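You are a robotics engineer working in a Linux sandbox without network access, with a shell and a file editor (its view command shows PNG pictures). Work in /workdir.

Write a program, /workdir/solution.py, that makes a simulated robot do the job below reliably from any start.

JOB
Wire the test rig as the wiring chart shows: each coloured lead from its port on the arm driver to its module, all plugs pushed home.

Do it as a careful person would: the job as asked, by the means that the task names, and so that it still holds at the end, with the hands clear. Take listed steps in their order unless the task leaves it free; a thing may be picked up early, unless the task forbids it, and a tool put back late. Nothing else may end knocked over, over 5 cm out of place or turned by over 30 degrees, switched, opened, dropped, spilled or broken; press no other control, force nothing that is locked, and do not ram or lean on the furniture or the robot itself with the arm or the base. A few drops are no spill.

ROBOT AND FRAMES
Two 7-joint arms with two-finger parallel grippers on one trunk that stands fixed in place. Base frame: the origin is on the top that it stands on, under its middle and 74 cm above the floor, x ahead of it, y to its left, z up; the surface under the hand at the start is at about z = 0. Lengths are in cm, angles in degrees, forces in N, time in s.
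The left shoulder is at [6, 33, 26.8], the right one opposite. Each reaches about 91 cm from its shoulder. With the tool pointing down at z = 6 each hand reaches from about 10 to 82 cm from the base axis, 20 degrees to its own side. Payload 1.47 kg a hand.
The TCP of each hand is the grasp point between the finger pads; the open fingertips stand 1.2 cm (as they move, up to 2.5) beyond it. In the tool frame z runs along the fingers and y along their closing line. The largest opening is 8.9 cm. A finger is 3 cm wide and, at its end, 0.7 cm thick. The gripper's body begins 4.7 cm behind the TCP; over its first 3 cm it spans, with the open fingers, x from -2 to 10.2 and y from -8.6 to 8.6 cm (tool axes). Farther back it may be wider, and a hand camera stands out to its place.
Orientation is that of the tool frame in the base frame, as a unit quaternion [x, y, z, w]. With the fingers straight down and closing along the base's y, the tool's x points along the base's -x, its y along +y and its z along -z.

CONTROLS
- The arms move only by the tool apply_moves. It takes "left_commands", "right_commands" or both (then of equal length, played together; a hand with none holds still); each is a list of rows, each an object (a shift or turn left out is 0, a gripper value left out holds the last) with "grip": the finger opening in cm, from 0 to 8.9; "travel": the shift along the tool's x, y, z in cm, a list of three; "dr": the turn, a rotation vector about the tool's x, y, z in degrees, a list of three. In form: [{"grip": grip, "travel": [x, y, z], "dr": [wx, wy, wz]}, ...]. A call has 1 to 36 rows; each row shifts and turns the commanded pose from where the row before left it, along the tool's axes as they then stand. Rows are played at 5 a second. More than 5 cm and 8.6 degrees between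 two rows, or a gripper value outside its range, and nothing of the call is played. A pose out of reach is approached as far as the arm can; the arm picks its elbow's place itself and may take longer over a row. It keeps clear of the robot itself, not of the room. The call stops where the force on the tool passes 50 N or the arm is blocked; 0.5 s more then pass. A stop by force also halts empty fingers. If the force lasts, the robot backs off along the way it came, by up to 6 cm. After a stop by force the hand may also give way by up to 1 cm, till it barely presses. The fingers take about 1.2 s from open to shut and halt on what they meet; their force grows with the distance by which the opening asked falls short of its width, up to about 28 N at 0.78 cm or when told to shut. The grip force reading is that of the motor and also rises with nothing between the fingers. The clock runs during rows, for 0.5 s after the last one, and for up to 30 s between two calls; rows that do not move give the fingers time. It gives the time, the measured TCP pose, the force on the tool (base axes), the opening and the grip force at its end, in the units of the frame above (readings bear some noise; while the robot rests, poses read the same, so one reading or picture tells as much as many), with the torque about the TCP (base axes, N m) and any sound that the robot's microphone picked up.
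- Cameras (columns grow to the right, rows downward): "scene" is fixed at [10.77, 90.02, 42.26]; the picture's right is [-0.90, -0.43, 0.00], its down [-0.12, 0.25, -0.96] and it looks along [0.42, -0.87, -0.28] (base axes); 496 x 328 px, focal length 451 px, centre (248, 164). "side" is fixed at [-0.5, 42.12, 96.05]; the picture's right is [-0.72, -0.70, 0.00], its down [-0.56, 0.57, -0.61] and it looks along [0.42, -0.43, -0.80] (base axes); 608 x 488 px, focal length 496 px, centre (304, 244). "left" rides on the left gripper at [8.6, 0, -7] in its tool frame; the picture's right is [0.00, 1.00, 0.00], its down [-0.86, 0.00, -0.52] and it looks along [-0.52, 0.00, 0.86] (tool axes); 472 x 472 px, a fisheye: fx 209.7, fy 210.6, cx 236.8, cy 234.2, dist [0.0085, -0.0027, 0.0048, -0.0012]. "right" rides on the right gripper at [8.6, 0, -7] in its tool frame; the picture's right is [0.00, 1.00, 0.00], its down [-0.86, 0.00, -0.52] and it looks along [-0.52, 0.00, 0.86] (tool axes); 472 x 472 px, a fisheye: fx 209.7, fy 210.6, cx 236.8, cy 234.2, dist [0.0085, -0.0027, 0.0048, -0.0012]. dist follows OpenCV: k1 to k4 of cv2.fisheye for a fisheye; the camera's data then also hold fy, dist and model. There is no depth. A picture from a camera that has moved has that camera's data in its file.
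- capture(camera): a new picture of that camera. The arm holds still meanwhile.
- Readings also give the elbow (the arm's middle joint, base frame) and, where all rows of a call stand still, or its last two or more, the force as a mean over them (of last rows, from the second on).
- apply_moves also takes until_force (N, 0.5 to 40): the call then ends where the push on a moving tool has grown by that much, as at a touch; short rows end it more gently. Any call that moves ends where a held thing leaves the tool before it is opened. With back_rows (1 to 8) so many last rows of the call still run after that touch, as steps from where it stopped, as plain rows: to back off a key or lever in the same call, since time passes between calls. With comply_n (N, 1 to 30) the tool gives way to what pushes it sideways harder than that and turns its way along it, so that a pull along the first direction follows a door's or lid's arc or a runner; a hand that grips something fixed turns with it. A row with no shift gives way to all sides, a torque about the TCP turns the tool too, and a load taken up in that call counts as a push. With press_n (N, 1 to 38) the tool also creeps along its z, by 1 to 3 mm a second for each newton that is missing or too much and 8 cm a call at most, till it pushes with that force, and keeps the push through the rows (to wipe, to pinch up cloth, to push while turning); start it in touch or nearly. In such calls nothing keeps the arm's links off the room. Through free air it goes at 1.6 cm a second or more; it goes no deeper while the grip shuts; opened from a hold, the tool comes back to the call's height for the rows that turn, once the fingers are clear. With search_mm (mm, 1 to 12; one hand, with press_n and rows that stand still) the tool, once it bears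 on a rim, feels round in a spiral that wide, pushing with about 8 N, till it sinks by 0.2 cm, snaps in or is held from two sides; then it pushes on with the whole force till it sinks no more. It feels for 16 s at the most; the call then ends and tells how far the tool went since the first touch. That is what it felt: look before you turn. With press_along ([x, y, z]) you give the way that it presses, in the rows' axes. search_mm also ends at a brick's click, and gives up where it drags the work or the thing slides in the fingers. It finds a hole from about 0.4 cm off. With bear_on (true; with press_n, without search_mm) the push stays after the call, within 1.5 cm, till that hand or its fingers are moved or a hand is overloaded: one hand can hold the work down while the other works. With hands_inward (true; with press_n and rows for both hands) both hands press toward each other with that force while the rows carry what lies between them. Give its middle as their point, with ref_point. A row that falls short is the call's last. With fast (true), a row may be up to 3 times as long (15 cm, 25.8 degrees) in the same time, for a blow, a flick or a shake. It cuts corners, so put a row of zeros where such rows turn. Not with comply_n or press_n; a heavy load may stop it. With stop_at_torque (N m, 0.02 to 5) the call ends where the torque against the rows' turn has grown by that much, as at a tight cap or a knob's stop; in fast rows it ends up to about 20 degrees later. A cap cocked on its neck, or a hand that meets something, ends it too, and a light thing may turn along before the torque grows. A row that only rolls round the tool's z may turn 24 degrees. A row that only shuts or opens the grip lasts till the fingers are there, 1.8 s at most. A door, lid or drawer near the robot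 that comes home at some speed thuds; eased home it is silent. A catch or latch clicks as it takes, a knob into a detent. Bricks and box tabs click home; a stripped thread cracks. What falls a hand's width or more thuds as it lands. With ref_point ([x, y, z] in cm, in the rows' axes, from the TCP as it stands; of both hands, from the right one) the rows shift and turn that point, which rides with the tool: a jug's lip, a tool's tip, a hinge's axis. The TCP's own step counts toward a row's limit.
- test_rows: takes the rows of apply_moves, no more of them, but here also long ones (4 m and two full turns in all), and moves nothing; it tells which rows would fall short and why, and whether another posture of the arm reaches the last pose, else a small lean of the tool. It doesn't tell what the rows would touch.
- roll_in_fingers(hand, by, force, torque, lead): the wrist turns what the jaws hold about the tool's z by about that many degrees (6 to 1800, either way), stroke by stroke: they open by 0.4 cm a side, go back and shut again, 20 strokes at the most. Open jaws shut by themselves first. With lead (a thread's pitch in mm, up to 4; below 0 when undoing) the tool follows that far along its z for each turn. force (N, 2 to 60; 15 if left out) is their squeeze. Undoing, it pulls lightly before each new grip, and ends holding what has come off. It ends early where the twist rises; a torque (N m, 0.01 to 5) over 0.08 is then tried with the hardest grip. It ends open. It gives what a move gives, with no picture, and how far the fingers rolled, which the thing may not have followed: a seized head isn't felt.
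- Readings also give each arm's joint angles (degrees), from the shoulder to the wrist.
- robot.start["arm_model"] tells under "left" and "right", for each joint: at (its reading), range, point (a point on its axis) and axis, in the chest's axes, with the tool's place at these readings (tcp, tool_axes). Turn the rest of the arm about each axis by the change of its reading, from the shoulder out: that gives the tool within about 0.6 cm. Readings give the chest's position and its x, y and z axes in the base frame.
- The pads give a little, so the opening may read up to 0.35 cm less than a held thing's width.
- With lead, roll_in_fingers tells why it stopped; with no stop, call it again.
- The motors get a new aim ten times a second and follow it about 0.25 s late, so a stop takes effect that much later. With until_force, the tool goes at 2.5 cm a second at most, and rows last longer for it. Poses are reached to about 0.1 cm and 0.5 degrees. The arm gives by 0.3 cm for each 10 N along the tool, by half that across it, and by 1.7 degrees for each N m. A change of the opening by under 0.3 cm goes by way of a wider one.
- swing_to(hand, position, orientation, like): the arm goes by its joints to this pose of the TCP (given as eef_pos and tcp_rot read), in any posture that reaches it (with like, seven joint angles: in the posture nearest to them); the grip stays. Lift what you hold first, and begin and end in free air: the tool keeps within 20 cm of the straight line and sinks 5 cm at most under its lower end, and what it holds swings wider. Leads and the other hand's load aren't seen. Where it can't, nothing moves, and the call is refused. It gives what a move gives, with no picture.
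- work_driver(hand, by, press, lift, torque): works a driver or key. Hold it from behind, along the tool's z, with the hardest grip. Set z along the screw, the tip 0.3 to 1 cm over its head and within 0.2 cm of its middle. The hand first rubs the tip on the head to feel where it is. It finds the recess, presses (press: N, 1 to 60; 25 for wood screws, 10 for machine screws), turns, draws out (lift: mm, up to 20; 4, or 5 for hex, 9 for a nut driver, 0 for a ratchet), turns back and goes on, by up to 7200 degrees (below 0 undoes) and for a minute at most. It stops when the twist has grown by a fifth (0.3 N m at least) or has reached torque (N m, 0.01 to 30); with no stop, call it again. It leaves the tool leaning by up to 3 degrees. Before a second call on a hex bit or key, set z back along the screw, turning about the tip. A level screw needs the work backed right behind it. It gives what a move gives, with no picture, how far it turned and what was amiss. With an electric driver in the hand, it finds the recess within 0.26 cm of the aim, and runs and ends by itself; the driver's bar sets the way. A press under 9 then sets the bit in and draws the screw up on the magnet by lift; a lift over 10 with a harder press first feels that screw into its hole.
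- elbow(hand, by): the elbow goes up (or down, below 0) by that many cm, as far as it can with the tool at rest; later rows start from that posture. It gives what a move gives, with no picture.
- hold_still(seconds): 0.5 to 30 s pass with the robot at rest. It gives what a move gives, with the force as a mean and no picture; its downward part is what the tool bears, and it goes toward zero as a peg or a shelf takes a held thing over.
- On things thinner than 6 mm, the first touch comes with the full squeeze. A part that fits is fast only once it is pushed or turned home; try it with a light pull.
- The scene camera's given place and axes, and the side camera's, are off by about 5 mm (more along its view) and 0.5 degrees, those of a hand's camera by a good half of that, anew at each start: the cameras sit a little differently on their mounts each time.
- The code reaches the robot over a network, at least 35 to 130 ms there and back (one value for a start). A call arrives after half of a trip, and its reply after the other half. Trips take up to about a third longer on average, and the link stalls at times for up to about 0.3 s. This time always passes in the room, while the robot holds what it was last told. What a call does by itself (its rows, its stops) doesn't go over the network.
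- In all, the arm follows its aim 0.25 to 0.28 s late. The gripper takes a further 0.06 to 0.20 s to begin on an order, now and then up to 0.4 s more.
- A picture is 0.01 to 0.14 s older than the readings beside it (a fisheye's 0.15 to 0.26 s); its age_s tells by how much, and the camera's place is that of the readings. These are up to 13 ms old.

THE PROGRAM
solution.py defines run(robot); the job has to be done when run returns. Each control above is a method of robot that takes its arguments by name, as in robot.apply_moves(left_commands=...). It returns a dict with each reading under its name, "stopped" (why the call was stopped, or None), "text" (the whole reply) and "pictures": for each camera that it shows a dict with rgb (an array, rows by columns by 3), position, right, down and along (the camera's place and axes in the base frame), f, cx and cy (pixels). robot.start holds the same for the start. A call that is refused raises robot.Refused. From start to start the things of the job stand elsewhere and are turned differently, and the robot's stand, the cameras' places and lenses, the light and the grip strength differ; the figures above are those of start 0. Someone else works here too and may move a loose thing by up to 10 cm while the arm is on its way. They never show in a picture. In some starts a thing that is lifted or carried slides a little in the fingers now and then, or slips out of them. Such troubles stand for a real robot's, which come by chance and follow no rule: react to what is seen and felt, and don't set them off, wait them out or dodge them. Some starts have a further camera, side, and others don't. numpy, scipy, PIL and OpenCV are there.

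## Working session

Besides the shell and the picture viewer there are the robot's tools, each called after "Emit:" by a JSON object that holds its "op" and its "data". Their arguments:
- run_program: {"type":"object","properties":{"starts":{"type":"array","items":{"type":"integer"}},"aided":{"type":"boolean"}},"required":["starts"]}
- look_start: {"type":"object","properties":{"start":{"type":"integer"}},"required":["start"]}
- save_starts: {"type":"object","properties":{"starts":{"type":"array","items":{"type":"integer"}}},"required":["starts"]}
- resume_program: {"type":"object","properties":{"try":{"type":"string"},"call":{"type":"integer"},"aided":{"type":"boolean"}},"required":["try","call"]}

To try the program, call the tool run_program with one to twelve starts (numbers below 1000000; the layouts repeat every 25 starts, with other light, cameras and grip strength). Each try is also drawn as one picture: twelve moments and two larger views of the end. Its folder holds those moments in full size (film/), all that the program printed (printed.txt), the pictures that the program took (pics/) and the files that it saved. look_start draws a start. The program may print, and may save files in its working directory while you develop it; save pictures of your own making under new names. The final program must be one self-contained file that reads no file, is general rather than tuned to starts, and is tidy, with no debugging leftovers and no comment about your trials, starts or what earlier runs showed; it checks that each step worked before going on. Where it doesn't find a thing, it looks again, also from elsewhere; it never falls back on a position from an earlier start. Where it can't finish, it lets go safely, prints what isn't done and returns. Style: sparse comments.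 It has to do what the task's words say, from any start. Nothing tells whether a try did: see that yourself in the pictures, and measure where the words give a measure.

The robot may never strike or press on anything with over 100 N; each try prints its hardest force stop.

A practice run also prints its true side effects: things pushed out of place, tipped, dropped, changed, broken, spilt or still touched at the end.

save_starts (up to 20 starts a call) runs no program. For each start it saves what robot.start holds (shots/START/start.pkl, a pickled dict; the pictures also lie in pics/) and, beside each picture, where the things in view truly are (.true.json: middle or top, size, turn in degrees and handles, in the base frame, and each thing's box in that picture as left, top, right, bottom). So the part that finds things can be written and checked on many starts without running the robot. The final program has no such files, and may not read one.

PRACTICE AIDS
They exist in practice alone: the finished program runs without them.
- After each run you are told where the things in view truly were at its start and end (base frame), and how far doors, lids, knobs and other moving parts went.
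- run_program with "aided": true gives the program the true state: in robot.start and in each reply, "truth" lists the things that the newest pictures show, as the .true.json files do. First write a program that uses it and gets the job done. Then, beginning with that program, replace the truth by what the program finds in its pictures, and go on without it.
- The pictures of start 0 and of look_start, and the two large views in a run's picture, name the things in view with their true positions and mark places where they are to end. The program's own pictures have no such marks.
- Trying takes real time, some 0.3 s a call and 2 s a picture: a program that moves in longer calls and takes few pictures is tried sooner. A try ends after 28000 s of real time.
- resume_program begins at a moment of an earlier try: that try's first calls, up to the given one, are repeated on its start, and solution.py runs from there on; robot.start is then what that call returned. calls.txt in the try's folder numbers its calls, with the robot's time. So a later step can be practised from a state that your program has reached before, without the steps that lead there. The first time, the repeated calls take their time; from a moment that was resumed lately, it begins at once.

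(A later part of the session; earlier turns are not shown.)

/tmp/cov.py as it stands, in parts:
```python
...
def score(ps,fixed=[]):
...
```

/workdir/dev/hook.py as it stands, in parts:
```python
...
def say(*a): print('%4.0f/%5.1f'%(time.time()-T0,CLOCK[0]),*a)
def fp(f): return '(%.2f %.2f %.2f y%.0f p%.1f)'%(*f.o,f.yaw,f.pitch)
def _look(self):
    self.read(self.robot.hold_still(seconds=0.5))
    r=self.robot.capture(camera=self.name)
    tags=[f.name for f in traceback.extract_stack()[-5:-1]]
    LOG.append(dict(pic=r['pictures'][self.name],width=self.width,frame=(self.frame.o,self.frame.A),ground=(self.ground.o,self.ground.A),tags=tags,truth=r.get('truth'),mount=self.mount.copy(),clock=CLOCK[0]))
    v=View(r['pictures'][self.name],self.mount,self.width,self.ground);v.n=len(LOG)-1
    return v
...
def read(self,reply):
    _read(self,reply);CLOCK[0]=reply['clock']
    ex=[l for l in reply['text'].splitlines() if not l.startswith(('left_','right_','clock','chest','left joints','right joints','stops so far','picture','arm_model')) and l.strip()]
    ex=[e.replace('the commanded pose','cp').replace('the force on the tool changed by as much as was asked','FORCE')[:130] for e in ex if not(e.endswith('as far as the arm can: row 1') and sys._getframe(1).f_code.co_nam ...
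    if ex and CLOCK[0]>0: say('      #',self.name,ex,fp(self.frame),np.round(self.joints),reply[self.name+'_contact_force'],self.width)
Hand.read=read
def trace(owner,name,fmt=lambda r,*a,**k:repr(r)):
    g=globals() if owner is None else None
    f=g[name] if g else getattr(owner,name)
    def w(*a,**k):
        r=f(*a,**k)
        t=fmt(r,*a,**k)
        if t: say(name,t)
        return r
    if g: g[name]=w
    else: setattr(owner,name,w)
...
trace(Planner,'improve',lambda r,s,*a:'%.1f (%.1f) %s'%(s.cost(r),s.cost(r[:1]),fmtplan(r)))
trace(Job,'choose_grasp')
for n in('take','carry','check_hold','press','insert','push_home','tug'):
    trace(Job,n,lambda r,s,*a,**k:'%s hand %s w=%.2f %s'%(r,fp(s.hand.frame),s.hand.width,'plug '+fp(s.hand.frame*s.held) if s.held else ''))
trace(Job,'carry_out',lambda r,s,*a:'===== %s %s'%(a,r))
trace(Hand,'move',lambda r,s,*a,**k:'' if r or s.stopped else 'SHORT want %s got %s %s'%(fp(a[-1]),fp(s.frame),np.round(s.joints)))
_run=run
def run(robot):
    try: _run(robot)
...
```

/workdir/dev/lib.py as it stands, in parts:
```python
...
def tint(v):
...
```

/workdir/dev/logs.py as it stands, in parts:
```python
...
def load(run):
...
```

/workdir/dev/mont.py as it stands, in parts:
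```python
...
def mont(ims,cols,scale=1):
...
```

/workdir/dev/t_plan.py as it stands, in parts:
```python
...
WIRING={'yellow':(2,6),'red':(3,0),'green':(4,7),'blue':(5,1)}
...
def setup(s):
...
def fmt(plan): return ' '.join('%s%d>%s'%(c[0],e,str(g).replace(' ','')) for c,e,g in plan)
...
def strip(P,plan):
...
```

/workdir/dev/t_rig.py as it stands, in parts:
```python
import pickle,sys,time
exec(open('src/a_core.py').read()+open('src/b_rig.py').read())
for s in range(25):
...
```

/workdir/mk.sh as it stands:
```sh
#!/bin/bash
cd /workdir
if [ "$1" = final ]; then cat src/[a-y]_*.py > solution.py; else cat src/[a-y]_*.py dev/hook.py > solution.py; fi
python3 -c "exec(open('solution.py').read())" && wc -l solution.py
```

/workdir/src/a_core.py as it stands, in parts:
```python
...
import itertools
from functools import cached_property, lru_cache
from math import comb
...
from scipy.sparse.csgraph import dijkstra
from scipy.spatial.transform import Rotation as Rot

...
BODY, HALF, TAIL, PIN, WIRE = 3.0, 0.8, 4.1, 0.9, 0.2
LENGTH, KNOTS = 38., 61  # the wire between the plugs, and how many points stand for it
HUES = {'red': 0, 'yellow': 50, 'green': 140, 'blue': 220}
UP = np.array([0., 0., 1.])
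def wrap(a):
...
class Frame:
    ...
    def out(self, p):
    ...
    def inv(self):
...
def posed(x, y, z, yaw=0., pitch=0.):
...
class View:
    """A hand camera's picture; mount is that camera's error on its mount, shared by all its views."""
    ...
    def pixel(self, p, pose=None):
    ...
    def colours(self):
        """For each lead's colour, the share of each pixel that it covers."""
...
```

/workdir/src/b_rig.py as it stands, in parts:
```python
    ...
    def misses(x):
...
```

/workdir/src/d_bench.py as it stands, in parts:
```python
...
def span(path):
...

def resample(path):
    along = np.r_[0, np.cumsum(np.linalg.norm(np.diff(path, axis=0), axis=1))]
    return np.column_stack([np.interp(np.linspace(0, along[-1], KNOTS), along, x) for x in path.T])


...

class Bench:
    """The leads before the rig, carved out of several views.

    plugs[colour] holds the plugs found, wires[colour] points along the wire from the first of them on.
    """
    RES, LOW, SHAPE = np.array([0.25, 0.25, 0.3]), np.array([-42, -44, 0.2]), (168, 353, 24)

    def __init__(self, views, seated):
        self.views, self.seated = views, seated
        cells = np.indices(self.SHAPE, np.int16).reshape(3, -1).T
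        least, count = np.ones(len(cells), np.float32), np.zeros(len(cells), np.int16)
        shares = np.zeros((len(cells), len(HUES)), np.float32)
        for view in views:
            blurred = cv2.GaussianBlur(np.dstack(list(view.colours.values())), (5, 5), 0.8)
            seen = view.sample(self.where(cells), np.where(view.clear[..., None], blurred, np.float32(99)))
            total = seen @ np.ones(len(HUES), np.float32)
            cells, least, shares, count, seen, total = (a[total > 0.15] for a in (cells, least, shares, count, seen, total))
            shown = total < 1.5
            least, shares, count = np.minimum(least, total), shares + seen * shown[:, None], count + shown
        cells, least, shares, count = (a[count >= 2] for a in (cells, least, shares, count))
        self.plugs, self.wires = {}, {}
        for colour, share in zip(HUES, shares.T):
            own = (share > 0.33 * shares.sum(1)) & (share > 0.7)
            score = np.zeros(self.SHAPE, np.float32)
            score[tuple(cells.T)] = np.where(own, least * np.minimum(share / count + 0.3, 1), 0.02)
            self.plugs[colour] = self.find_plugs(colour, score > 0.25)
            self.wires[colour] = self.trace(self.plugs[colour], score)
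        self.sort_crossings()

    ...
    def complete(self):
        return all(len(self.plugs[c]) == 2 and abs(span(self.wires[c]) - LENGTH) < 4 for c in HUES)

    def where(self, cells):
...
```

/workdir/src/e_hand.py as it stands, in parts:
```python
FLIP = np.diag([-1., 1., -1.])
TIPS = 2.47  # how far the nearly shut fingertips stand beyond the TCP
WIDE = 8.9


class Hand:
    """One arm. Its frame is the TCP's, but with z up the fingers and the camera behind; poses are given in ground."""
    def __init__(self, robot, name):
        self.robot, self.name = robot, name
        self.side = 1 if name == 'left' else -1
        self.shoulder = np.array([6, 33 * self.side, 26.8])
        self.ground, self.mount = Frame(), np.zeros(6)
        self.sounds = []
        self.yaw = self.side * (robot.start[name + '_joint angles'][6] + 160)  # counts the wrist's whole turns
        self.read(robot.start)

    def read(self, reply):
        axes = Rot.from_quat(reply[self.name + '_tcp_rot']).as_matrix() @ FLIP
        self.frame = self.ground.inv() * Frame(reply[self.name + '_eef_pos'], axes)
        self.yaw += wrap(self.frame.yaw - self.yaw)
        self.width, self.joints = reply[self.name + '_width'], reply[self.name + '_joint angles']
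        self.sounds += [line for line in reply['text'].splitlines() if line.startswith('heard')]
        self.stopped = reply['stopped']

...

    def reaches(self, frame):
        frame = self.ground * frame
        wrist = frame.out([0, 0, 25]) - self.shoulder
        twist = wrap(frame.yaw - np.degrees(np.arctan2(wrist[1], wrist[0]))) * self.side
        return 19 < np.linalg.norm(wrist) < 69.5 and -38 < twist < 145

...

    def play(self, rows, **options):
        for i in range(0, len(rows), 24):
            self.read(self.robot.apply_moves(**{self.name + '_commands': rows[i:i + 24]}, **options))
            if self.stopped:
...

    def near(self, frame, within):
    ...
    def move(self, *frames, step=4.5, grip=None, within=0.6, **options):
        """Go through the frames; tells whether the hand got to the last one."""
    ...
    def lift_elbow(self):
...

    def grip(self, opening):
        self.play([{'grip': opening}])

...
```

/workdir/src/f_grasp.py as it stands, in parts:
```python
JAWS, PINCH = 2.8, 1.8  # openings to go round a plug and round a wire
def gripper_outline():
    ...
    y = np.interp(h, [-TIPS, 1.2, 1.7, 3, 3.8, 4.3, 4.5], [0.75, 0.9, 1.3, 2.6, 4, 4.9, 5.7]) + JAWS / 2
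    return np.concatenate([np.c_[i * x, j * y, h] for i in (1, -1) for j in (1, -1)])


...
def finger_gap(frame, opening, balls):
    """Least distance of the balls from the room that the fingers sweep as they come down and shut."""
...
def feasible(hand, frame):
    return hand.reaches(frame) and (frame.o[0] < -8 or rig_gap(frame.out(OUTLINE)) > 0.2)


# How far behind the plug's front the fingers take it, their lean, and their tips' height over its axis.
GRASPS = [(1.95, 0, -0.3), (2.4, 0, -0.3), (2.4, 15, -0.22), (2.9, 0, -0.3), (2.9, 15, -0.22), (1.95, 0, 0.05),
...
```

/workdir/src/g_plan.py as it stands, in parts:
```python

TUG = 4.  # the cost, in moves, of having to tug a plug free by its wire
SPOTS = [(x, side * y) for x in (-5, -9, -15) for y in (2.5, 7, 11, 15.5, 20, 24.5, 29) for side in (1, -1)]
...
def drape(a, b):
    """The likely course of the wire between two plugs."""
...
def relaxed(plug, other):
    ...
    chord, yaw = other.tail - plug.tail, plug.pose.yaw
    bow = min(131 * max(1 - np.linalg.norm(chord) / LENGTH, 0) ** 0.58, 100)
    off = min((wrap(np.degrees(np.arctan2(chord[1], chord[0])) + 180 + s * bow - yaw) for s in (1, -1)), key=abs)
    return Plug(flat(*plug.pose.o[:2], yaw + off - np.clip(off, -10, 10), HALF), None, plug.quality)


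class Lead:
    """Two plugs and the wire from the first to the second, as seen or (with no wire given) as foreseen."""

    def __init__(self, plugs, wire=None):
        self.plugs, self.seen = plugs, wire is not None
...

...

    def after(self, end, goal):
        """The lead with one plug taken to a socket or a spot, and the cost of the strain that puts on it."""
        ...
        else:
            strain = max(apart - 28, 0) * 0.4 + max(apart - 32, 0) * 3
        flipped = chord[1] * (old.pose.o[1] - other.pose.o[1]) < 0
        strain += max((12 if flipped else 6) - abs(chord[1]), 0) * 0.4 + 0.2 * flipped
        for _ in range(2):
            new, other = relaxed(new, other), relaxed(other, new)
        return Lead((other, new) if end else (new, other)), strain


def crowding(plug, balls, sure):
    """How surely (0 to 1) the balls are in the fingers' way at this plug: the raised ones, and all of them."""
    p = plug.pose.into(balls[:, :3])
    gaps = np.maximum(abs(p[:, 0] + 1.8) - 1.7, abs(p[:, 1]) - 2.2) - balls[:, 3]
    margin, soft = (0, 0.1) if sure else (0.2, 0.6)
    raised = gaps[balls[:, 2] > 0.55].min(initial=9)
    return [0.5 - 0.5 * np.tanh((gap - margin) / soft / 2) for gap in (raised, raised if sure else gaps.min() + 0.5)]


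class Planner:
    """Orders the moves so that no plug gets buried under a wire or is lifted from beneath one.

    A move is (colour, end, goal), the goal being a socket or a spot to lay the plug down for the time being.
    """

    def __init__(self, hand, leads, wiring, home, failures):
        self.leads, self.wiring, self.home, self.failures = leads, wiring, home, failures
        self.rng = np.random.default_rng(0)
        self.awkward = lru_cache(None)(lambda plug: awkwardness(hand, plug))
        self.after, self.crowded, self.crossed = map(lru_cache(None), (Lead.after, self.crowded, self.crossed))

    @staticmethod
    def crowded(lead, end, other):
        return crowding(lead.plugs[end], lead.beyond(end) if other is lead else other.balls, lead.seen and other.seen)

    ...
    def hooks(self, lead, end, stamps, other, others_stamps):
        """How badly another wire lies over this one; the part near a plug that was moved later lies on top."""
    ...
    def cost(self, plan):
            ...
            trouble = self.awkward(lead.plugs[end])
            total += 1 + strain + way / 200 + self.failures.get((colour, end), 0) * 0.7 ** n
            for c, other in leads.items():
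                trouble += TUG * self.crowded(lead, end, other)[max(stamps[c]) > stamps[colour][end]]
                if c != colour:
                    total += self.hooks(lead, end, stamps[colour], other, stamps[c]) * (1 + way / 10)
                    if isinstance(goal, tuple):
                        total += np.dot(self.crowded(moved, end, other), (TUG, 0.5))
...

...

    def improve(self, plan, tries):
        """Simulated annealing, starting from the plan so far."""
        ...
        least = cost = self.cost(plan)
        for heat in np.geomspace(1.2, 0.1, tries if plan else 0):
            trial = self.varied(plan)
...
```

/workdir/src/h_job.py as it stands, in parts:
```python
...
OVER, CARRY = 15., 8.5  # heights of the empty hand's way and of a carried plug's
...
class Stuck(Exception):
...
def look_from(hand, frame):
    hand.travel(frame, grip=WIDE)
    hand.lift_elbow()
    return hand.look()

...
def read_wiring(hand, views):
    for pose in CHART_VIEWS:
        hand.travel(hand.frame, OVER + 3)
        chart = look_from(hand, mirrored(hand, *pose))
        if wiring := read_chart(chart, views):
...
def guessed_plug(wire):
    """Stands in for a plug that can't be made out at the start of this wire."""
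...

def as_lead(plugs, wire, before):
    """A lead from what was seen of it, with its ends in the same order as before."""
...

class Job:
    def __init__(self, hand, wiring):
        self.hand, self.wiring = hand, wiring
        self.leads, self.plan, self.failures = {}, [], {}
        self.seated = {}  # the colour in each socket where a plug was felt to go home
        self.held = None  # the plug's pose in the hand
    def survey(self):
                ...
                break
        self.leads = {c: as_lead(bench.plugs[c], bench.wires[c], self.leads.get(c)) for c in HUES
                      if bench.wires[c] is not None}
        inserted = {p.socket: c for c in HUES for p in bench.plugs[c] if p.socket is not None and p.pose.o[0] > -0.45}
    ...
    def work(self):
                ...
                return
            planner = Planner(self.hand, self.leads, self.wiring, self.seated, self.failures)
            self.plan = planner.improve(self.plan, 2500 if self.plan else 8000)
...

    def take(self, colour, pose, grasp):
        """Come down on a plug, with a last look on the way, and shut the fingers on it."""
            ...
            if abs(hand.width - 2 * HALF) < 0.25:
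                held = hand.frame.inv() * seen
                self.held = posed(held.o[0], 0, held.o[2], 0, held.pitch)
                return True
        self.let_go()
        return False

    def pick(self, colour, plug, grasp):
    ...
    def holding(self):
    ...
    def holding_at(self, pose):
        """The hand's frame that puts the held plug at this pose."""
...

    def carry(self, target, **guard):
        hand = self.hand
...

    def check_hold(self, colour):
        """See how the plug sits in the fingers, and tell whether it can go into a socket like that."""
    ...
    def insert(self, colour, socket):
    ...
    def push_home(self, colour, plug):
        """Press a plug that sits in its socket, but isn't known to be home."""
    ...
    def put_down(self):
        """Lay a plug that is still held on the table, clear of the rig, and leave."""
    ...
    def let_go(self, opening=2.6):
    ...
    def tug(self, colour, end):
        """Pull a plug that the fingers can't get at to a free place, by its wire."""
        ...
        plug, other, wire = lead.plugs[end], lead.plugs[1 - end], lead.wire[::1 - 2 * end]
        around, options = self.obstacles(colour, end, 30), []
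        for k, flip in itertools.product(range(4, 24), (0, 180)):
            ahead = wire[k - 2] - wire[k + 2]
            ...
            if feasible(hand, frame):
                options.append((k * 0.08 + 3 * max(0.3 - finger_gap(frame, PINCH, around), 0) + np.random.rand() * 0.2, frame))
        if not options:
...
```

View /workdir/runs/006_start11/film.png

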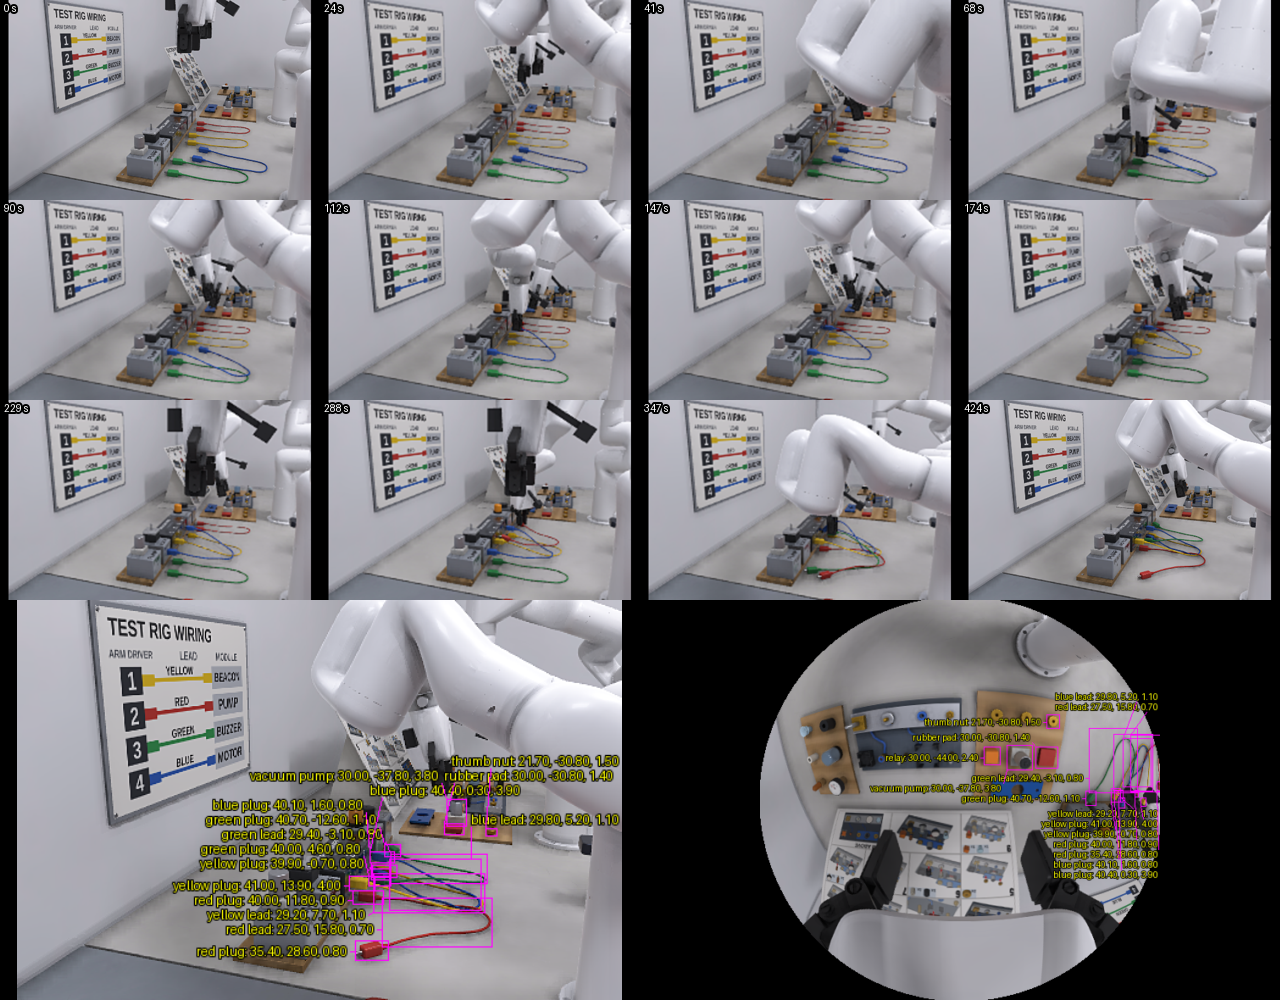

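```bash
cd /workdir; sed -n '/^def run/,$p' runs/006_start11/solution.py | cut -c1-240; ls src; git status 2>/dev/null | head -3
```

```text
def run(robot):
    H={n:Hand(robot,n) for n in('left','right')}
    L,R=H.values()
    rig=None
    def park(h): h.move([*h.pose[:2],max(h.pose[2],25),h.yaw,0],[28,h.side*50,30,0,0],grip=8.9)
    def at(x,y,z,yaw=0,pitch=0): return [*rig.out([x,y,z]),rig.yaw+yaw,pitch]
    park(R)
    L.move([38,12,27,0,0]);TAG[0]='rough';rig,sc=find_rig(L.look());print(rig.o,rig.yaw,sc)
    V=[];TAG[0]='cal'
    for h in (L,R):
        for p in [(-6,20,9,0,15),(-7,8,10,30,0),(-7,-4,10,-30,0),(-6,-20,9,0,15)]:
            q=at(p[0],p[1]*h.side,p[2],p[3]*h.side,p[4])
            h.move(q);V.append(h.look())
        if h is L: park(L);R.move(at(-8,-20,22))
    for reach in (1.4,0.6,0.3):
        rig,g=adjust(rig,V,[L.mount,R.mount],reach)
    print('rig',rig.o,rig.yaw,g,L.mount,R.mount)
    print(robot.test_rows(right_commands=R.rows([at(-10,0,10,170)])[:30]))
    park(R)
    cur=[L]
    def use(h):
        if cur[0] is not h: park(cur[0]);cur[0]=h
        return h
    def survey():
        h=cur[0];TAG[0]='survey';t=time.time()
        h.move([*h.pose[:2],max(h.pose[2],16),h.yaw,0],grip=8.9)
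        vs=[]
        for p in [(-1,20,16,0,-15),(-14,9,16,0,-15),(-1,-3,16,0,-15),(-12,-20,16,0,-15)]:
            h.move(at(*p));vs.append(h.look())
        t1=time.time();b=Bench(vs,rig);print('survey',t1-t,time.time()-t1)
        for p in b.plugs: print('   ',p.colour,p.socket,p.pose.o,'%.0f %.0f q%.2f'%(p.pose.yaw,p.pose.pitch,p.quality))
        return b
    def job(b,colour,inner,s):
        ps=[p for p in b.plugs if p.colour==colour and p.socket is None]
        if not ps: return
        p=sorted(ps,key=lambda p:p.pose.o[1]*inner)[-1]
        P=rig*p.pose
        h=use(L if (P.o[1]>0 and P.yaw>-45) or P.yaw>45 else R)
        g=P.out([-1.95,0,0]);TAG[0]='pre'
        h.move([*h.pose[:2],max(h.pose[2],16),h.yaw,0],[*g[:2],14,P.yaw,0],[*g[:2],8,P.yaw,0],grip=3.2)
        v=h.look()
        P,ov=fit_plug([v],colour,P,(0.3,0.3,0,5,0,0));print('pre',colour,P.o,P.yaw,ov)
        g=P.out([-1.95,0,0])
        h.move([*g[:2],4.5,P.yaw,0]);h.settle([*g[:2],4.5,P.yaw,0],0.08)
        h.move([*g[:2],TIPS+0.5,P.yaw,0],step=0.5,until_force=5);print('down',h.pose,h.stopped)
        h.grip(0);TAG[0]='held0';v=h.look()
        def inhand(v,G,sp):
            Q,ov=fit_plug([v],colour,h.frame*G,sp,held=True);G=h.frame.inv()*Q;print('  inhand',G.o,'%.1f %.1f'%(G.yaw,G.pitch),np.array(ov),h.width);return G
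        G=Frame([1.95,0,P.o[2]-h.pose[2]])
        G=inhand(v,G,(0.3,0.1,0,0,0,0))
        def hp(out,dz=0):
            F=rig*Frame(socket_at(s,out)+[0,0,dz])*G.inv();return [*F.o,F.yaw,F.pitch]
        ok=h.move([*h.pose[:2],11,h.yaw,0],hp(5,5),hp(2.5),step=2.5);print('carry',ok,h.stopped,h.force)
        TAG[0]='held1';v=h.look()
        inhand(v,G,(0.3,0.1,0.3,0,5,0))
        G=inhand(v,G,(0.3,0.1,0,0,0,0))
        h.move(hp(1.3));h.settle(hp(1.3));print('aligned',h.pose-hp(1.3),h.force)
        h.sounds=''
        h.move(hp(-0.6),step=0.2,until_force=16);print('pushed',rig.into((h.frame*G).o)-socket_at(s),h.force,h.sounds,(h.stopped or '')[:60])
        TAG[0]='held2';v=h.look();inhand(v,G,(0.3,0.1,0.3,0,5,0))
        h.grip(2.6);print('open',h.pose-hp(0),h.force)
        h.move(h.pose+[-0.3,0,8,0,0])
    try:
        for colour,inner,s in ORDER:
            job(survey(),colour,inner,s)
        survey()
    finally:
        pickle.dump(dict(log=LOG,rig=(rig.o,rig.A),mount={n:h.mount for n,h in H.items()}),open('log.pkl','wb'))
ORDER=[('blue',1,1),('blue',1,5),('yellow',1,2),('yellow',1,6),('red',1,3),('red',1,0),('green',-1,4),('green',1,7)]
a_core.py
b_rig.py
b_zchart.py
c_plug.py
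d_bench.py
e_hand.py
f_grasp.py
g_plan.py
h_job.py
```

```bash
cd /workdir; python3 - <<'E'
def sub(f,a,b):
    s=open(f).read();assert s.count(a)==1,(f,a,s.count(a));open(f,'w').write(s.replace(a,b))
def between(f,a,b,new):
    s=open(f).read();i=s.index(a);j=s.index(b,i) if b else len(s);open(f,'w').write(s[:i]+new+s[j:])
f='src/e_hand.py'
sub(f,"WIDE = 8.9\n","WIDE = 8.9\nELBOW_UP = [30, -17, 0, 128, 0, 70, -148]\n")
sub(f,"        self.yaw = self.side * (robot.start[name + '_joint angles'][6] + 160)  # counts the wrist's whole turns\n","")
sub(f,"        self.yaw += wrap(self.frame.yaw - self.yaw)\n","")
between(f,"    def reaches(","    def play(",'''    def wrist(self, frame):
        """The wrist's distance from the shoulder, and the yaw counted on from where the last joint's range begins."""
        wrist = (self.ground * frame).out([0, 0, 25]) - self.shoulder
        heading = np.degrees(np.arctan2(wrist[1], wrist[0])) - self.ground.yaw
        twist = wrap((frame.yaw - heading) * self.side - 135) + 135
        return np.linalg.norm(wrist), twist, heading + twist * self.side

    def reaches(self, frame):
        distance, twist, _ = self.wrist(frame)
        return 19 < distance < 69.5 and -30 < twist < 305

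    def rows(self, frames, step):
        rows, frame = [], self.frame
        for goal in frames:
            last = np.array([*frame.o, frame.yaw, frame.pitch])
            change = np.array([*(goal.o - frame.o), wrap(goal.yaw - frame.yaw), goal.pitch - frame.pitch])
            n = int(np.ceil(max(np.linalg.norm(change[:3]) / step, np.hypot(*change[3:]) / 7, 1e-6)))
            for k in range(1, n + 1):
                to = posed(*(last + change * k / n))
                d = frame.inv() * to
                rows.append({'travel': (FLIP @ d.o).tolist(),
                             'dr': (FLIP @ Rot.from_matrix(d.A).as_rotvec(degrees=True)).tolist()})
                frame = to
        return rows

''')
between(f,"        for _ in range(2):","    def grip(",'''        for _ in range(2):
            if not self.stopped and not self.near(frames[-1], within):
                if abs(self.joints[2]) > 45 and not self.near(frames[-1], 0.6):
                    self.read(self.robot.elbow(hand=self.name, by=20))
                self.play(self.rows(frames[-1:], step), **options)
        return not self.stopped and self.near(frames[-1], max(within, 0.3))

    def at_height(self, z):
        return self.frame + max(z - self.frame.o[2], 0) * UP

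    def travel(self, goal, height=0., **options):
        """Take the empty hand to goal by way of the given height, turning the way that the wrist allows."""
        height = max(height, goal.o[2], self.frame.o[2])
        wound = self.side * (self.joints[6] + 160)
        yaw = (wound + wrap(self.frame.yaw - wound) + self.wrist(goal)[2]) / 2
        midway = posed(*(self.frame.o + goal.o)[:2] / 2, height, yaw, (self.frame.pitch + goal.pitch) / 2)
        return self.move(self.at_height(height), midway, goal + (height - goal.o[2]) * UP, goal, **options)

    def straighten(self):
        """Regain the elbow-up posture, which the arm leaves where its last joint is at an end."""
        if abs(self.joints[2]) > 40:
            self.move(self.at_height(24))
            try:
                self.read(self.robot.swing_to(hand=self.name, position=[38, 12 * self.side, 27],
                                              orientation=[0, 1, 0, 0], like=ELBOW_UP))
            except self.robot.Refused:
                self.read(self.robot.elbow(hand=self.name, by=20))

''')
f='src/f_grasp.py'
sub(f,"    return np.concatenate([np.c_[i * x, j * y, h] for i in (1, -1) for j in (1, -1)])",
"""    camera = list(itertools.product((-7, -11.5), (-3, 3), (4.7,)))
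    return np.concatenate([np.c_[i * x, j * y, h] for i in (1, -1) for j in (1, -1)] + [camera])""")
sub(f,"frame.o[0] < -8 or","frame.o[0] < -13 or")
between(f,"# How far behind","",'''# How far behind the plug's front the fingers take it, their lean to its tail, their tips' height over its axis,
# and whether the hand faces backwards.
GRASPS = [(1.95, 0, -0.3, 0), (2.4, 0, -0.3, 0), (2.4, 15, -0.22, 0), (2.9, 0, -0.3, 0), (2.9, 15, -0.22, 0),
          (1.95, 0, 0.05, 0), (2.4, 15, 0.15, 0), (1.95, 25, 0.03, 1), (1.7, -15, -0.22, 0), (1.95, 0, -0.3, 1)]


def grasp_frame(plug, grasp):
    back, lean, rise, backwards = grasp
    return posed(*plug.out([-back, 0, 0]) + rise * UP, plug.yaw, lean) * posed(0, 0, TIPS, 180 * backwards)


def awkwardness(hand, plug):
    """The cost, in moves, of the trouble that the rig and the arm's reach give in taking this plug."""
    for n, cost in ((0, 0), (4, 0.3), (7, 1), (8, 1)):
        if plug.quality and feasible(hand, grasp_frame(plug.pose, GRASPS[n])):
            return cost + max(abs(plug.pose.yaw) - 40, 0) / 60
    return TUG
''')
f='src/d_bench.py'
sub(f,'''def resample(path):
    along = np.r_[0, np.cumsum(np.linalg.norm(np.diff(path, axis=0), axis=1))]
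''','''def distances(path):
    return np.r_[0, np.cumsum(np.linalg.norm(np.diff(path, axis=0), axis=1))]


def resample(path):
    along = distances(path)
''')
sub(f,"wires[colour] points along the wire from the first of them on.","wires[colour] points along the wire from the first of them on,\n    and loops[colour] the points of any curl that this way cuts off.")
sub(f,"self.plugs, self.wires = {}, {}","self.plugs, self.wires, self.loops = {}, {}, {}")
sub(f,"            self.wires[colour] = self.trace(self.plugs[colour], score)\n","""            top, spots = self.from_above(score)
            wire = self.wires[colour] = self.trace(self.plugs[colour], top, spots)
            spots = spots[(top > 0.35) & (wire is not None and span(wire) < LENGTH - 4)]
            known = [*([] if wire is None else wire), *(b[:3] for p in self.plugs[colour] for b in p.balls), UP]
            self.loops[colour] = spots[cdist(spots[:, :2], np.array(known)[:, :2]).min(1) > 1.5]
""")
sub(f,"len(self.plugs[c]) == 2 and abs(span(self.wires[c]) - LENGTH) < 4 for","len(self.plugs[c]) == 2 for")
between(f,"    def trace(","        toll = ",'''    def from_above(self, score):
        """Each column's best score, and its place at the height where its colour lies."""
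        top, weight = score.max(2).ravel(), (score ** 4).reshape(-1, self.SHAPE[2]) + 1e-12
        level = weight @ np.arange(self.SHAPE[2]) / weight.sum(1)
        return top, self.where(np.c_[(*np.divmod(np.arange(top.size), self.SHAPE[1]), level)])

    def trace(self, plugs, top, spots):
        """The cheapest way over the colour's cells from one plug's tail to the other's, or as far as it leads."""
        index = np.arange(top.size).reshape(self.SHAPE[:2])
''')
sub('src/a_core.py',"from scipy.spatial.transform","from scipy.spatial.distance import cdist\nfrom scipy.spatial.transform")
f='src/g_plan.py'
sub(f,"TUG = 4. ","TUG = 3. ")
sub(f,"    bow = min(131 * max(1 - np.linalg.norm(chord) / LENGTH, 0) ** 0.58, 100)\n","    bow = np.interp(np.linalg.norm(chord), [7, 17, 25, 31, LENGTH], [95, 83, 60, 42, 0])\n")
between(f,"    def __init__(self, plugs, wire=None):","    def after(",'''    def __init__(self, plugs, wire=None, loop=np.empty((0, 3))):
        self.plugs, self.seen, self.loop = plugs, wire is not None, loop
        self.wire = wire if self.seen else drape(*plugs)

    @cached_property
    def balls(self):
        x, y, z = np.r_[self.wire, self.loop].T
        return np.r_[np.c_[x, y, np.where(z < 0.5, WIRE, z), np.full(len(z), WIRE)], self.plugs[0].balls, self.plugs[1].balls]

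    def beyond(self, end, length=5.):
        """The lead's balls without one plug and the given length of its wire."""
        along = np.linspace(0, span(self.wire), KNOTS)[::1 - 2 * end]
        return np.r_[self.balls[:KNOTS + len(self.loop)][np.r_[along, [LENGTH] * len(self.loop)] > length], self.plugs[1 - end].balls]

    def flips(self, end, y):
        """Whether this plug passes its partner on the way to y."""
        return (y - self.plugs[1 - end].pose.o[1]) * (self.plugs[end].pose.o[1] - self.plugs[1 - end].pose.o[1]) < 0

''')
sub(f,'''        flipped = chord[1] * (old.pose.o[1] - other.pose.o[1]) < 0
        strain += max((12 if flipped else 6) - abs(chord[1]), 0) * 0.4 + 0.2 * flipped
''','''        strain += max(6 - abs(chord[1]), 0) * 0.4
        if self.flips(end, new.pose.o[1]):
            strain += 2.5 if None in (new.socket, other.socket) else 0.6
        if new.socket is None:
            strain += 0.3 + max(5 - np.linalg.norm(new.pose.o - old.pose.o), 0)
''')
sub(f,"def __init__(self, hand, leads, wiring, home, failures):\n        self.leads, self.wiring, self.home, self.failures = leads, wiring, home, failures",
      "def __init__(self, hand, leads, wiring, home, tries):\n        self.leads, self.wiring, self.home, self.tries = leads, wiring, home, tries")
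sub(f,"            total += 1 + strain + way / 200 + self.failures.get((colour, end), 0) * 0.7 ** n\n",
      "            total += 1 + strain + way / 200 + self.tries[colour, end] * (0.5 * 0.7 ** n + 0.7 * isinstance(goal, tuple))\n")
sub(f,"                    total += self.hooks(lead, end, stamps[colour], other, stamps[c]) * (1 + way / 10)\n",
      """                    loose = any(p.socket is None for p in other.plugs)
                    total += self.hooks(lead, end, stamps[colour], other, stamps[c]) * (1 + way / 10) * (1 if loose else 0.4)
""")
sub(f,"def improve(self, plan, tries):","def improve(self, plan, steps):");sub(f,"tries if plan else 0","steps if plan else 0")
sub('src/a_core.py',"from functools","from collections import Counter\nfrom functools")
f='src/h_job.py'
sub(f,"    hand.travel(frame, grip=WIDE)\n    hand.lift_elbow()\n","    hand.straighten()\n    hand.travel(frame, grip=WIDE)\n")
sub(f,"        hand.travel(hand.frame, OVER + 3)\n","        hand.move(hand.at_height(20))\n")
between(f,"def as_lead(","class Job:",'''def as_lead(plugs, wire, loop, before):
    """A lead from what was seen of it, with its ends in the same order as before."""
    if len(plugs) == 1 and span(wire) > LENGTH:
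        wire = resample(wire[distances(wire) < LENGTH])
    plugs = plugs + [guessed_plug(wire), guessed_plug(wire[::-1])][len(plugs):]

    def shift(plugs):
        return sum(np.linalg.norm(a.middle - b.middle) for a, b in zip(plugs, before.plugs))
    if before and shift(plugs[::-1]) < shift(plugs):
        plugs, wire = plugs[::-1], wire[::-1]
    return Lead(plugs, wire, loop)


''')
sub(f,"        self.leads, self.plan, self.failures = {}, [], {}\n","        self.leads, self.plan = {}, []\n        self.tries, self.misses = Counter(), Counter()  # for each plug: all moves begun, and failed grasps in a row\n")
sub(f,"bench.wires[c], self.leads.get(c)) for c in HUES\n                      if","bench.wires[c], bench.loops[c], self.leads.get(c))\n                      for c in HUES if")
between(f,"            planner = Planner(","    def take(",'''            planner = Planner(self.hand, self.leads, self.wiring, self.seated, self.tries)
            self.plan = planner.improve(self.plan, 3000 if self.plan else 9000)
            if self.plan:
                self.tries[self.plan[0][:2]] += 1
                if self.carry_out(*self.plan[0]):
                    self.plan.pop(0)

    def obstacles(self, colour, end, length=5.):
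        return np.concatenate([lead.beyond(end, length) if c == colour else lead.balls for c, lead in self.leads.items()])

    def carry_out(self, colour, end, goal):
        lead = self.leads[colour]
        plug, other = lead.plugs[end], lead.plugs[1 - end]
        if plug.socket == goal:
            return self.push_home(colour, plug)
        ways = self.ways(colour, end, goal)[self.misses[colour, end]:]
        if plug.socket is None and (not ways or self.misses[colour, end] > 1):
            self.misses[colour, end] = 0
            self.tug(colour, end)
            return False
        grasp, goal = ways[0] if ways else (GRASPS[0], goal)
        self.misses[colour, end] += 1
        if not self.pick(colour, plug, grasp):
            return False
        self.misses[colour, end] = 0
        moved = lead.after(end, goal)[0]
        target = moved.plugs[end]
        passing = [other.pose + [-2, 0, 7]] if lead.flips(end, target.pose.o[1]) and abs(other.pose.yaw) < 30 else []
        if target.socket is None:
            done = self.carry(passing, target.pose + UP)
        else:
            done = self.carry(passing, target.pose + [-2.5, 0, 0]) and self.insert(colour, goal)
        self.put_down()
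        if done:
            self.leads[colour] = moved
        return done

    def ways(self, colour, end, goal):
        """Grasps that have room at the plug, each with the goal, or with a free spot if it can't serve there."""
        hand, lead, balls = self.hand, self.leads[colour], self.obstacles(colour, end)
        pose = lead.plugs[end].pose

        def serves(frame, goal):
            there = lead.after(end, goal)[0].plugs[end].pose * pose.inv() * frame
            return feasible(hand, there) and abs(hand.wrist(there)[2] - hand.wrist(frame)[2]) < 175

        def trouble(spot):
            moved, strain = lead.after(end, spot)
            return strain + TUG * crowding(moved.plugs[end], balls, False)[0] + np.linalg.norm(pose.o[:2] - spot) / 20

        frames = {grasp: grasp_frame(pose, grasp) for grasp in GRASPS if lead.plugs[end].quality}
        frames = {g: f for g, f in frames.items() if feasible(hand, f) and finger_gap(f, JAWS, balls) > 0}
        for goal in [goal] + sorted(SPOTS, key=trouble):
            if grasps := [(g, goal) for g, f in frames.items() if serves(f, goal)]:
                return grasps
        return []

''')
between(f,"                held = hand.frame.inv() * seen","                return True",'''                held = hand.frame.inv() * seen
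                self.held = posed(held.o[0], 0, held.o[2], 180 * grasp[3], held.pitch)
''')
between(f,"    def carry(","    def check_hold(",'''    def carry(self, passing, target):
        """Lift the plug and bring it to target; it goes over its partner side by side, so that the wire rolls over."""
        hand = self.hand
        start = hand.frame * self.held
        lifted, over = (Frame([min(p.o[0], x), p.o[1], CARRY], p.A) for p, x in ((start, -1.5), (target, -4)))
        passing = [p for p in passing if feasible(hand, self.holding_at(p))]
        return (hand.move(*map(self.holding_at, [lifted, *passing, over]), step=3.5) and self.holding()
                and hand.move(self.holding_at(target), step=2.5) and self.holding())

''')
sub(f,"            self.let_go()\n        hand.travel(hand.frame, 0)\n","            self.let_go()\n")
sub(f,"self.obstacles(colour, end, 30), []\n        for k, flip in itertools.product(range(4, 24), (0, 180)):",
      "self.obstacles(colour, end, 17), []\n        along = distances(wire)\n        for k, flip in itertools.product(np.flatnonzero((along > 2.4)[:-2] & (along < 14)[:-2]), (0, 180)):")
sub(f,"options.append((k * 0.08 + 3 * max(0.3 - finger_gap(frame, PINCH, around), 0) + np.random.rand() * 0.2, frame))",
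      "tight = max(0.3 - finger_gap(frame, PINCH, around), 0)\n                options.append((0.12 * along[k] + 3 * tight + abs(hand.wrist(frame)[1] - 50) / 200 + 0.2 * np.random.rand(), frame))")
f='dev/hook.py'
sub(f,"trace(Job,'choose_grasp')","trace(Job,'ways',lambda r,*a:str(r[:2]))")
sub(f,"sys._getframe(1).f_code.co_name=='lift_elbow'","False")
sub(f,"    v=View(r['pictures']","    if CLOCK[0]>LIMIT: raise Stuck('debug time limit')\n    v=View(r['pictures']")
sub(f,"SURV=[]\n","SURV=[];LIMIT=1200\n")
sub(f,"'%s hand %s w=%.2f %s'%(r,fp(s.hand.frame),s.hand.width,","'%s hand %s %s w=%.2f %s'%(r,fp(s.hand.frame),np.round(s.hand.joints).astype(int),s.hand.width,")
sub(f,"_run=run\n","""_st=Hand.straighten
def straighten(self):
    j=self.joints;_st(self)
    if j is not self.joints: say('straighten',np.round(j),np.round(self.joints))
Hand.straighten=straighten
_run=run
""")
E
./mk.sh; python3 dev/logs.py 011 5 6 21 23; cat > /tmp/p.py <<'E'
exec(open('dev/t_plan.py').read())
ims=[]
for s in (0,3,8,13,22):
    h,leads=setup(s)
    for seed in (0,1):
        P=Planner(h,leads,WIRING,set(),Counter());P.rng=np.random.default_rng(seed);t=time.time();plan=P.improve([],9000)
        print(s,'%.1fs'%(time.time()-t),'%.2f'%P.cost(plan),fmt(plan))
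    row=strip(P,plan)
    if s in(0,3): ims+=(row+[row[0]*0]*12)[:12]
cv2.imwrite('v/p.png',mont(ims,4))
E
python3 /tmp/p.py
```

```text
1330 solution.py
5 [33, 34, 35, 36] 4.7 False
  red    None (-5.36 -22.18 0.88) y-4 p1 q0.92 | None (-4.74 -15.06 0.82) y-5 p0 q0.90 L=37.8
  yellow 2 (0.06 6.90 4.00) y0 p0 q0.91 L=47.4
  green  4 (0.06 -2.30 4.00) y0 p0 q0.89 | None (-15.65 -15.71 1.05) y-94 p-6 q0.90 L=17.3
  blue   5 (0.09 -6.90 4.00) y0 p0 q0.91 | None (-1.71 16.32 0.87) y5 p1 q0.93 L=42.5
6 [33, 34, 35, 36, 37, 38, 39] 4.5 False
  red    None (-5.33 -22.21 0.83) y-5 p1 q0.92 | None (-4.71 -15.01 0.83) y-5 p1 q0.90 L=37.8
  yellow 2 (0.06 6.90 4.00) y0 p0 q0.90 L=42.3
  green  4 (0.07 -2.30 4.00) y0 p0 q0.89 | None (-15.67 -15.72 1.04) y-94 p-6 q0.90 L=17.3
  blue   5 (0.10 -6.90 4.00) y0 p0 q0.90 | None (-1.71 16.34 0.88) y6 p1 q0.92 L=38.2
21 [99, 100, 101, 102] 4.7 True
  red    0 (0.03 24.50 4.00) y0 p0 q0.88 | 3 (0.05 2.30 4.00) y0 p0 q0.87 L=27.1
  yellow 2 (0.08 6.90 4.00) y0 p0 q0.91 | None (-5.32 -10.84 0.86) y-35 p1 q0.93 L=38.0
  green  4 (0.08 -2.30 4.00) y0 p0 q0.88 | None (-20.73 -0.38 1.11) y-132 p-8 q0.88 L=17.2
  blue   1 (0.07 15.50 4.00) y0 p0 q0.88 | 5 (0.10 -6.90 4.00) y0 p0 q0.87 L=44.4
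23 [108, 109, 110, 111] 6.2 True
  red    0 (0.03 24.50 4.00) y0 p0 q0.89 | 3 (0.04 2.30 4.00) y0 p0 q0.88 L=27.1
  yellow 2 (0.06 6.90 4.00) y0 p0 q0.91 | 6 (0.03 -15.50 4.00) y0 p0 q0.89 L=38.2
  green  4 (0.08 -2.30 4.00) y0 p0 q0.89 | None (-16.62 -2.71 1.12) y-108 p-9 q0.87 L=14.4
  blue   1 (0.06 15.50 4.00) y0 p0 q0.90 | 5 (0.10 -6.90 4.00) y0 p0 q0.88 L=39.7
0 20.1s 18.36 b0>(-15,24.5) y1>6 y0>2 g1>(-5,-11) g0>4 r1>3 r0>0 g1>7 b0>1 b1>5
0 19.8s 16.18 y1>6 g1>(-15,11) b0>1 y0>2 b1>5 g1>4 r0>3 r1>0 g0>7
3 16.8s 15.88 y0>2 r0>3 g1>4 g0>7 r1>0 y1>6 b1>5 b0>1
3 14.0s 15.88 y0>2 g1>(-15,-11) g0>4 b1>5 b0>1 r0>3 r1>0 g1>7 y1>6
8 14.1s 18.28 y1>6 g1>(-15,7) y0>2 g1>4 r0>3 r1>0 g0>7 b1>5 b0>1
8 14.8s 18.43 y1>6 g1>(-15,2.5) y0>2 g1>4 r0>3 r1>0 g0>7 b1>5 b0>1
13 13.7s 18.97 y0>2 y1>6 g1>4 g0>7 b1>5 b0>1 r0>3 r1>0
13 16.0s 18.97 y0>2 y1>6 g1>4 g0>7 b1>5 b0>1 r0>3 r1>0
22 13.0s 17.25 b0>1 b1>5 y0>2 r0>3 g1>4 g0>7 r1>(-5,-15.5) r1>0 y1>6
22 12.8s 20.95 g1>(-15,29) b0>1 y1>6 b1>5 y0>2 g0>4 r0>3 r1>0 g1>7
```

```bash
cd /workdir; cat > /tmp/d.py <<'E'
exec(open('dev/logs.py').read())
V,S,log=load('011')
_f=fit_plug
def fit_plug(views,colour,guess,*a,**k):
    r=_f(views,colour,guess,*a,**k)
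    if colour=='yellow': print(guess.o,round(guess.yaw),'->',r[0].o,round(r[0].yaw),np.array(r[1]))
    return r
b=Bench([V[n] for n in S[5][0]],S[5][1])
ims=[]
for n in S[6][0]:
    v=V[n];u,w=v.pixel([-7,-10,1]).astype(int)
    for im in (v.rgb[...,::-1],tint(v)):
        ims.append(cv2.resize(cv2.copyMakeBorder(np.ascontiguousarray(im),40,40,40,40,0)[w:w+80,u:u+80],None,fx=3,fy=3,interpolation=cv2.INTER_NEAREST))
cv2.imwrite('v/d.png',mont(ims,6))
E
python3 /tmp/d.py
```

```text
[-0.   6.9  4. ] 0 -> [0.057 6.9   4.   ] 0 [0.927 0.9   0.905]
```

View /workdir/v/d.png

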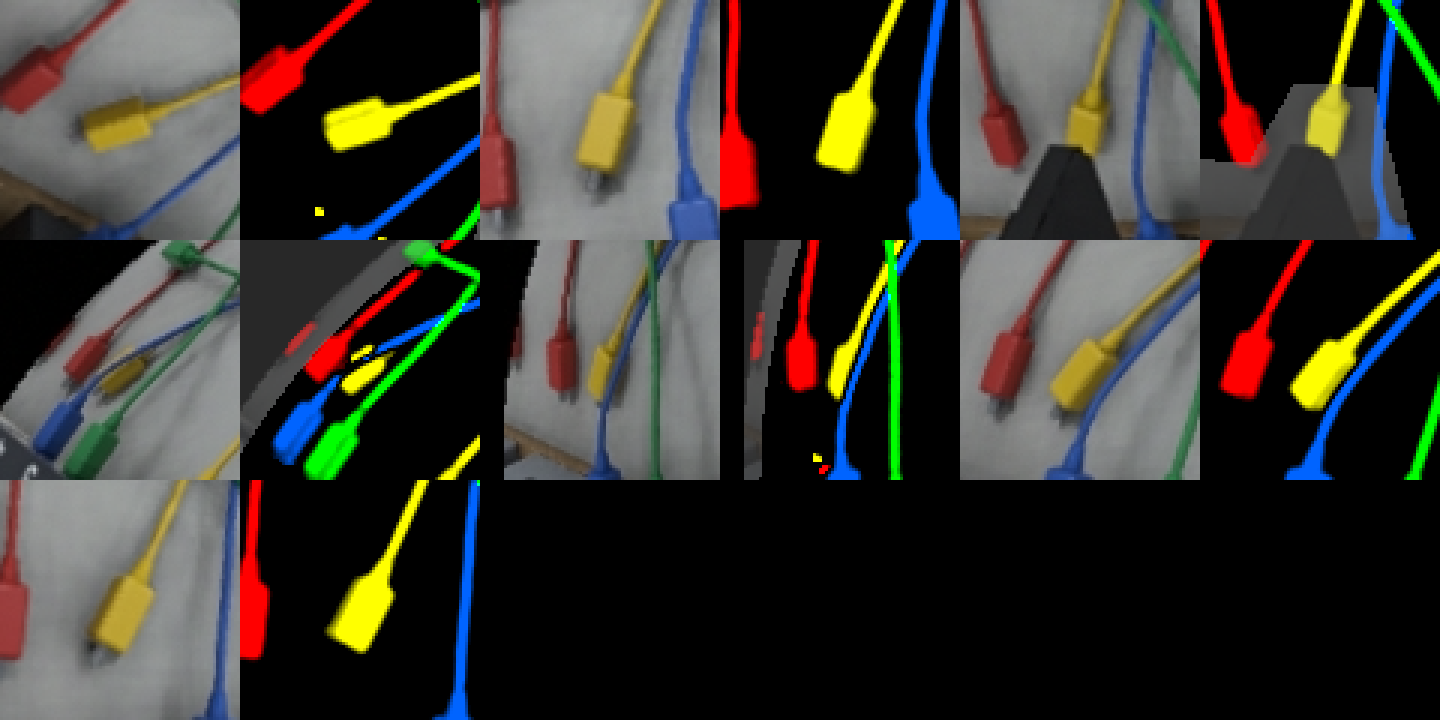

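```bash
cd /workdir; python3 - <<'E'
def sub(f,a,b):
    s=open(f).read();assert s.count(a)==1,(f,a,s.count(a));open(f,'w').write(s.replace(a,b))
f='src/d_bench.py'
sub(f,"class Bench:",'''def seamless(view):
    """The view's colour shares in layers, without the grey seams where two colours blend."""
    layers, square = np.dstack(list(view.colours.values())), np.ones((3, 3), np.uint8)
    near = cv2.dilate(layers, square, iterations=2) > 0.5
    seam = cv2.morphologyEx(layers.sum(2), cv2.MORPH_CLOSE, square) - layers.sum(2)
    return layers + near * (seam * (near.sum(2) > 1) / 2)[..., None]


class Bench:''')
sub(f,"cv2.GaussianBlur(np.dstack(list(view.colours.values())), (5, 5), 0.8)","cv2.GaussianBlur(seamless(view), (5, 5), 0.8)")
E
python3 dev/logs.py 011 5 6 9 23; ./mk.sh
```

```text
5 [33, 34, 35, 36] 4.7 True
  red    None (-5.36 -22.18 0.88) y-4 p1 q0.92 | None (-4.74 -15.06 0.82) y-5 p0 q0.90 L=37.8
  yellow 2 (0.06 6.90 4.00) y0 p0 q0.91 | None (-5.32 -10.70 0.81) y-28 p-0 q0.93 L=37.9
  green  4 (0.06 -2.30 4.00) y0 p0 q0.89 | None (-15.65 -15.71 1.05) y-94 p-6 q0.90 L=17.3
  blue   5 (0.09 -6.90 4.00) y0 p0 q0.91 | None (-1.71 16.32 0.87) y5 p1 q0.93 L=41.8
6 [33, 34, 35, 36, 37, 38, 39] 5.0 True
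  red    None (-5.33 -22.21 0.83) y-5 p1 q0.92 | None (-4.71 -15.01 0.83) y-5 p1 q0.90 L=37.8
  yellow 2 (0.06 6.90 4.00) y0 p0 q0.90 | None (-5.30 -10.68 0.84) y-28 p1 q0.88 L=37.9
  green  4 (0.07 -2.30 4.00) y0 p0 q0.89 | None (-15.67 -15.72 1.04) y-94 p-6 q0.90 L=17.3
  blue   5 (0.10 -6.90 4.00) y0 p0 q0.90 | None (-1.71 16.34 0.88) y6 p1 q0.92 L=38.2
9 [51, 52, 53, 54] 4.4 True
  red    3 (0.07 2.30 4.00) y0 p0 q0.88 | None (-4.37 -13.87 0.78) y-33 p-0 q0.91 L=37.6
  yellow 2 (0.05 6.90 4.00) y0 p0 q0.90 | None (-5.29 -10.75 0.76) y-28 p-1 q0.94 L=38.2
  green  4 (0.08 -2.30 4.00) y0 p0 q0.91 | None (-15.63 -15.42 0.80) y-93 p-4 q0.89 L=17.2
  blue   5 (0.10 -6.90 4.00) y0 p0 q0.91 | 1 (0.07 15.50 4.00) y0 p0 q0.89 L=44.5
23 [108, 109, 110, 111] 4.2 True
  red    0 (0.03 24.50 4.00) y0 p0 q0.89 | 3 (0.04 2.30 4.00) y0 p0 q0.88 L=27.1
  yellow 2 (0.06 6.90 4.00) y0 p0 q0.91 | 6 (0.03 -15.50 4.00) y0 p0 q0.89 L=38.2
  green  4 (0.08 -2.30 4.00) y0 p0 q0.89 | None (-16.61 -2.71 1.12) y-108 p-9 q0.87 L=14.4
  blue   1 (0.06 15.50 4.00) y0 p0 q0.90 | 5 (0.10 -6.90 4.00) y0 p0 q0.88 L=39.0
1338 solution.py
```

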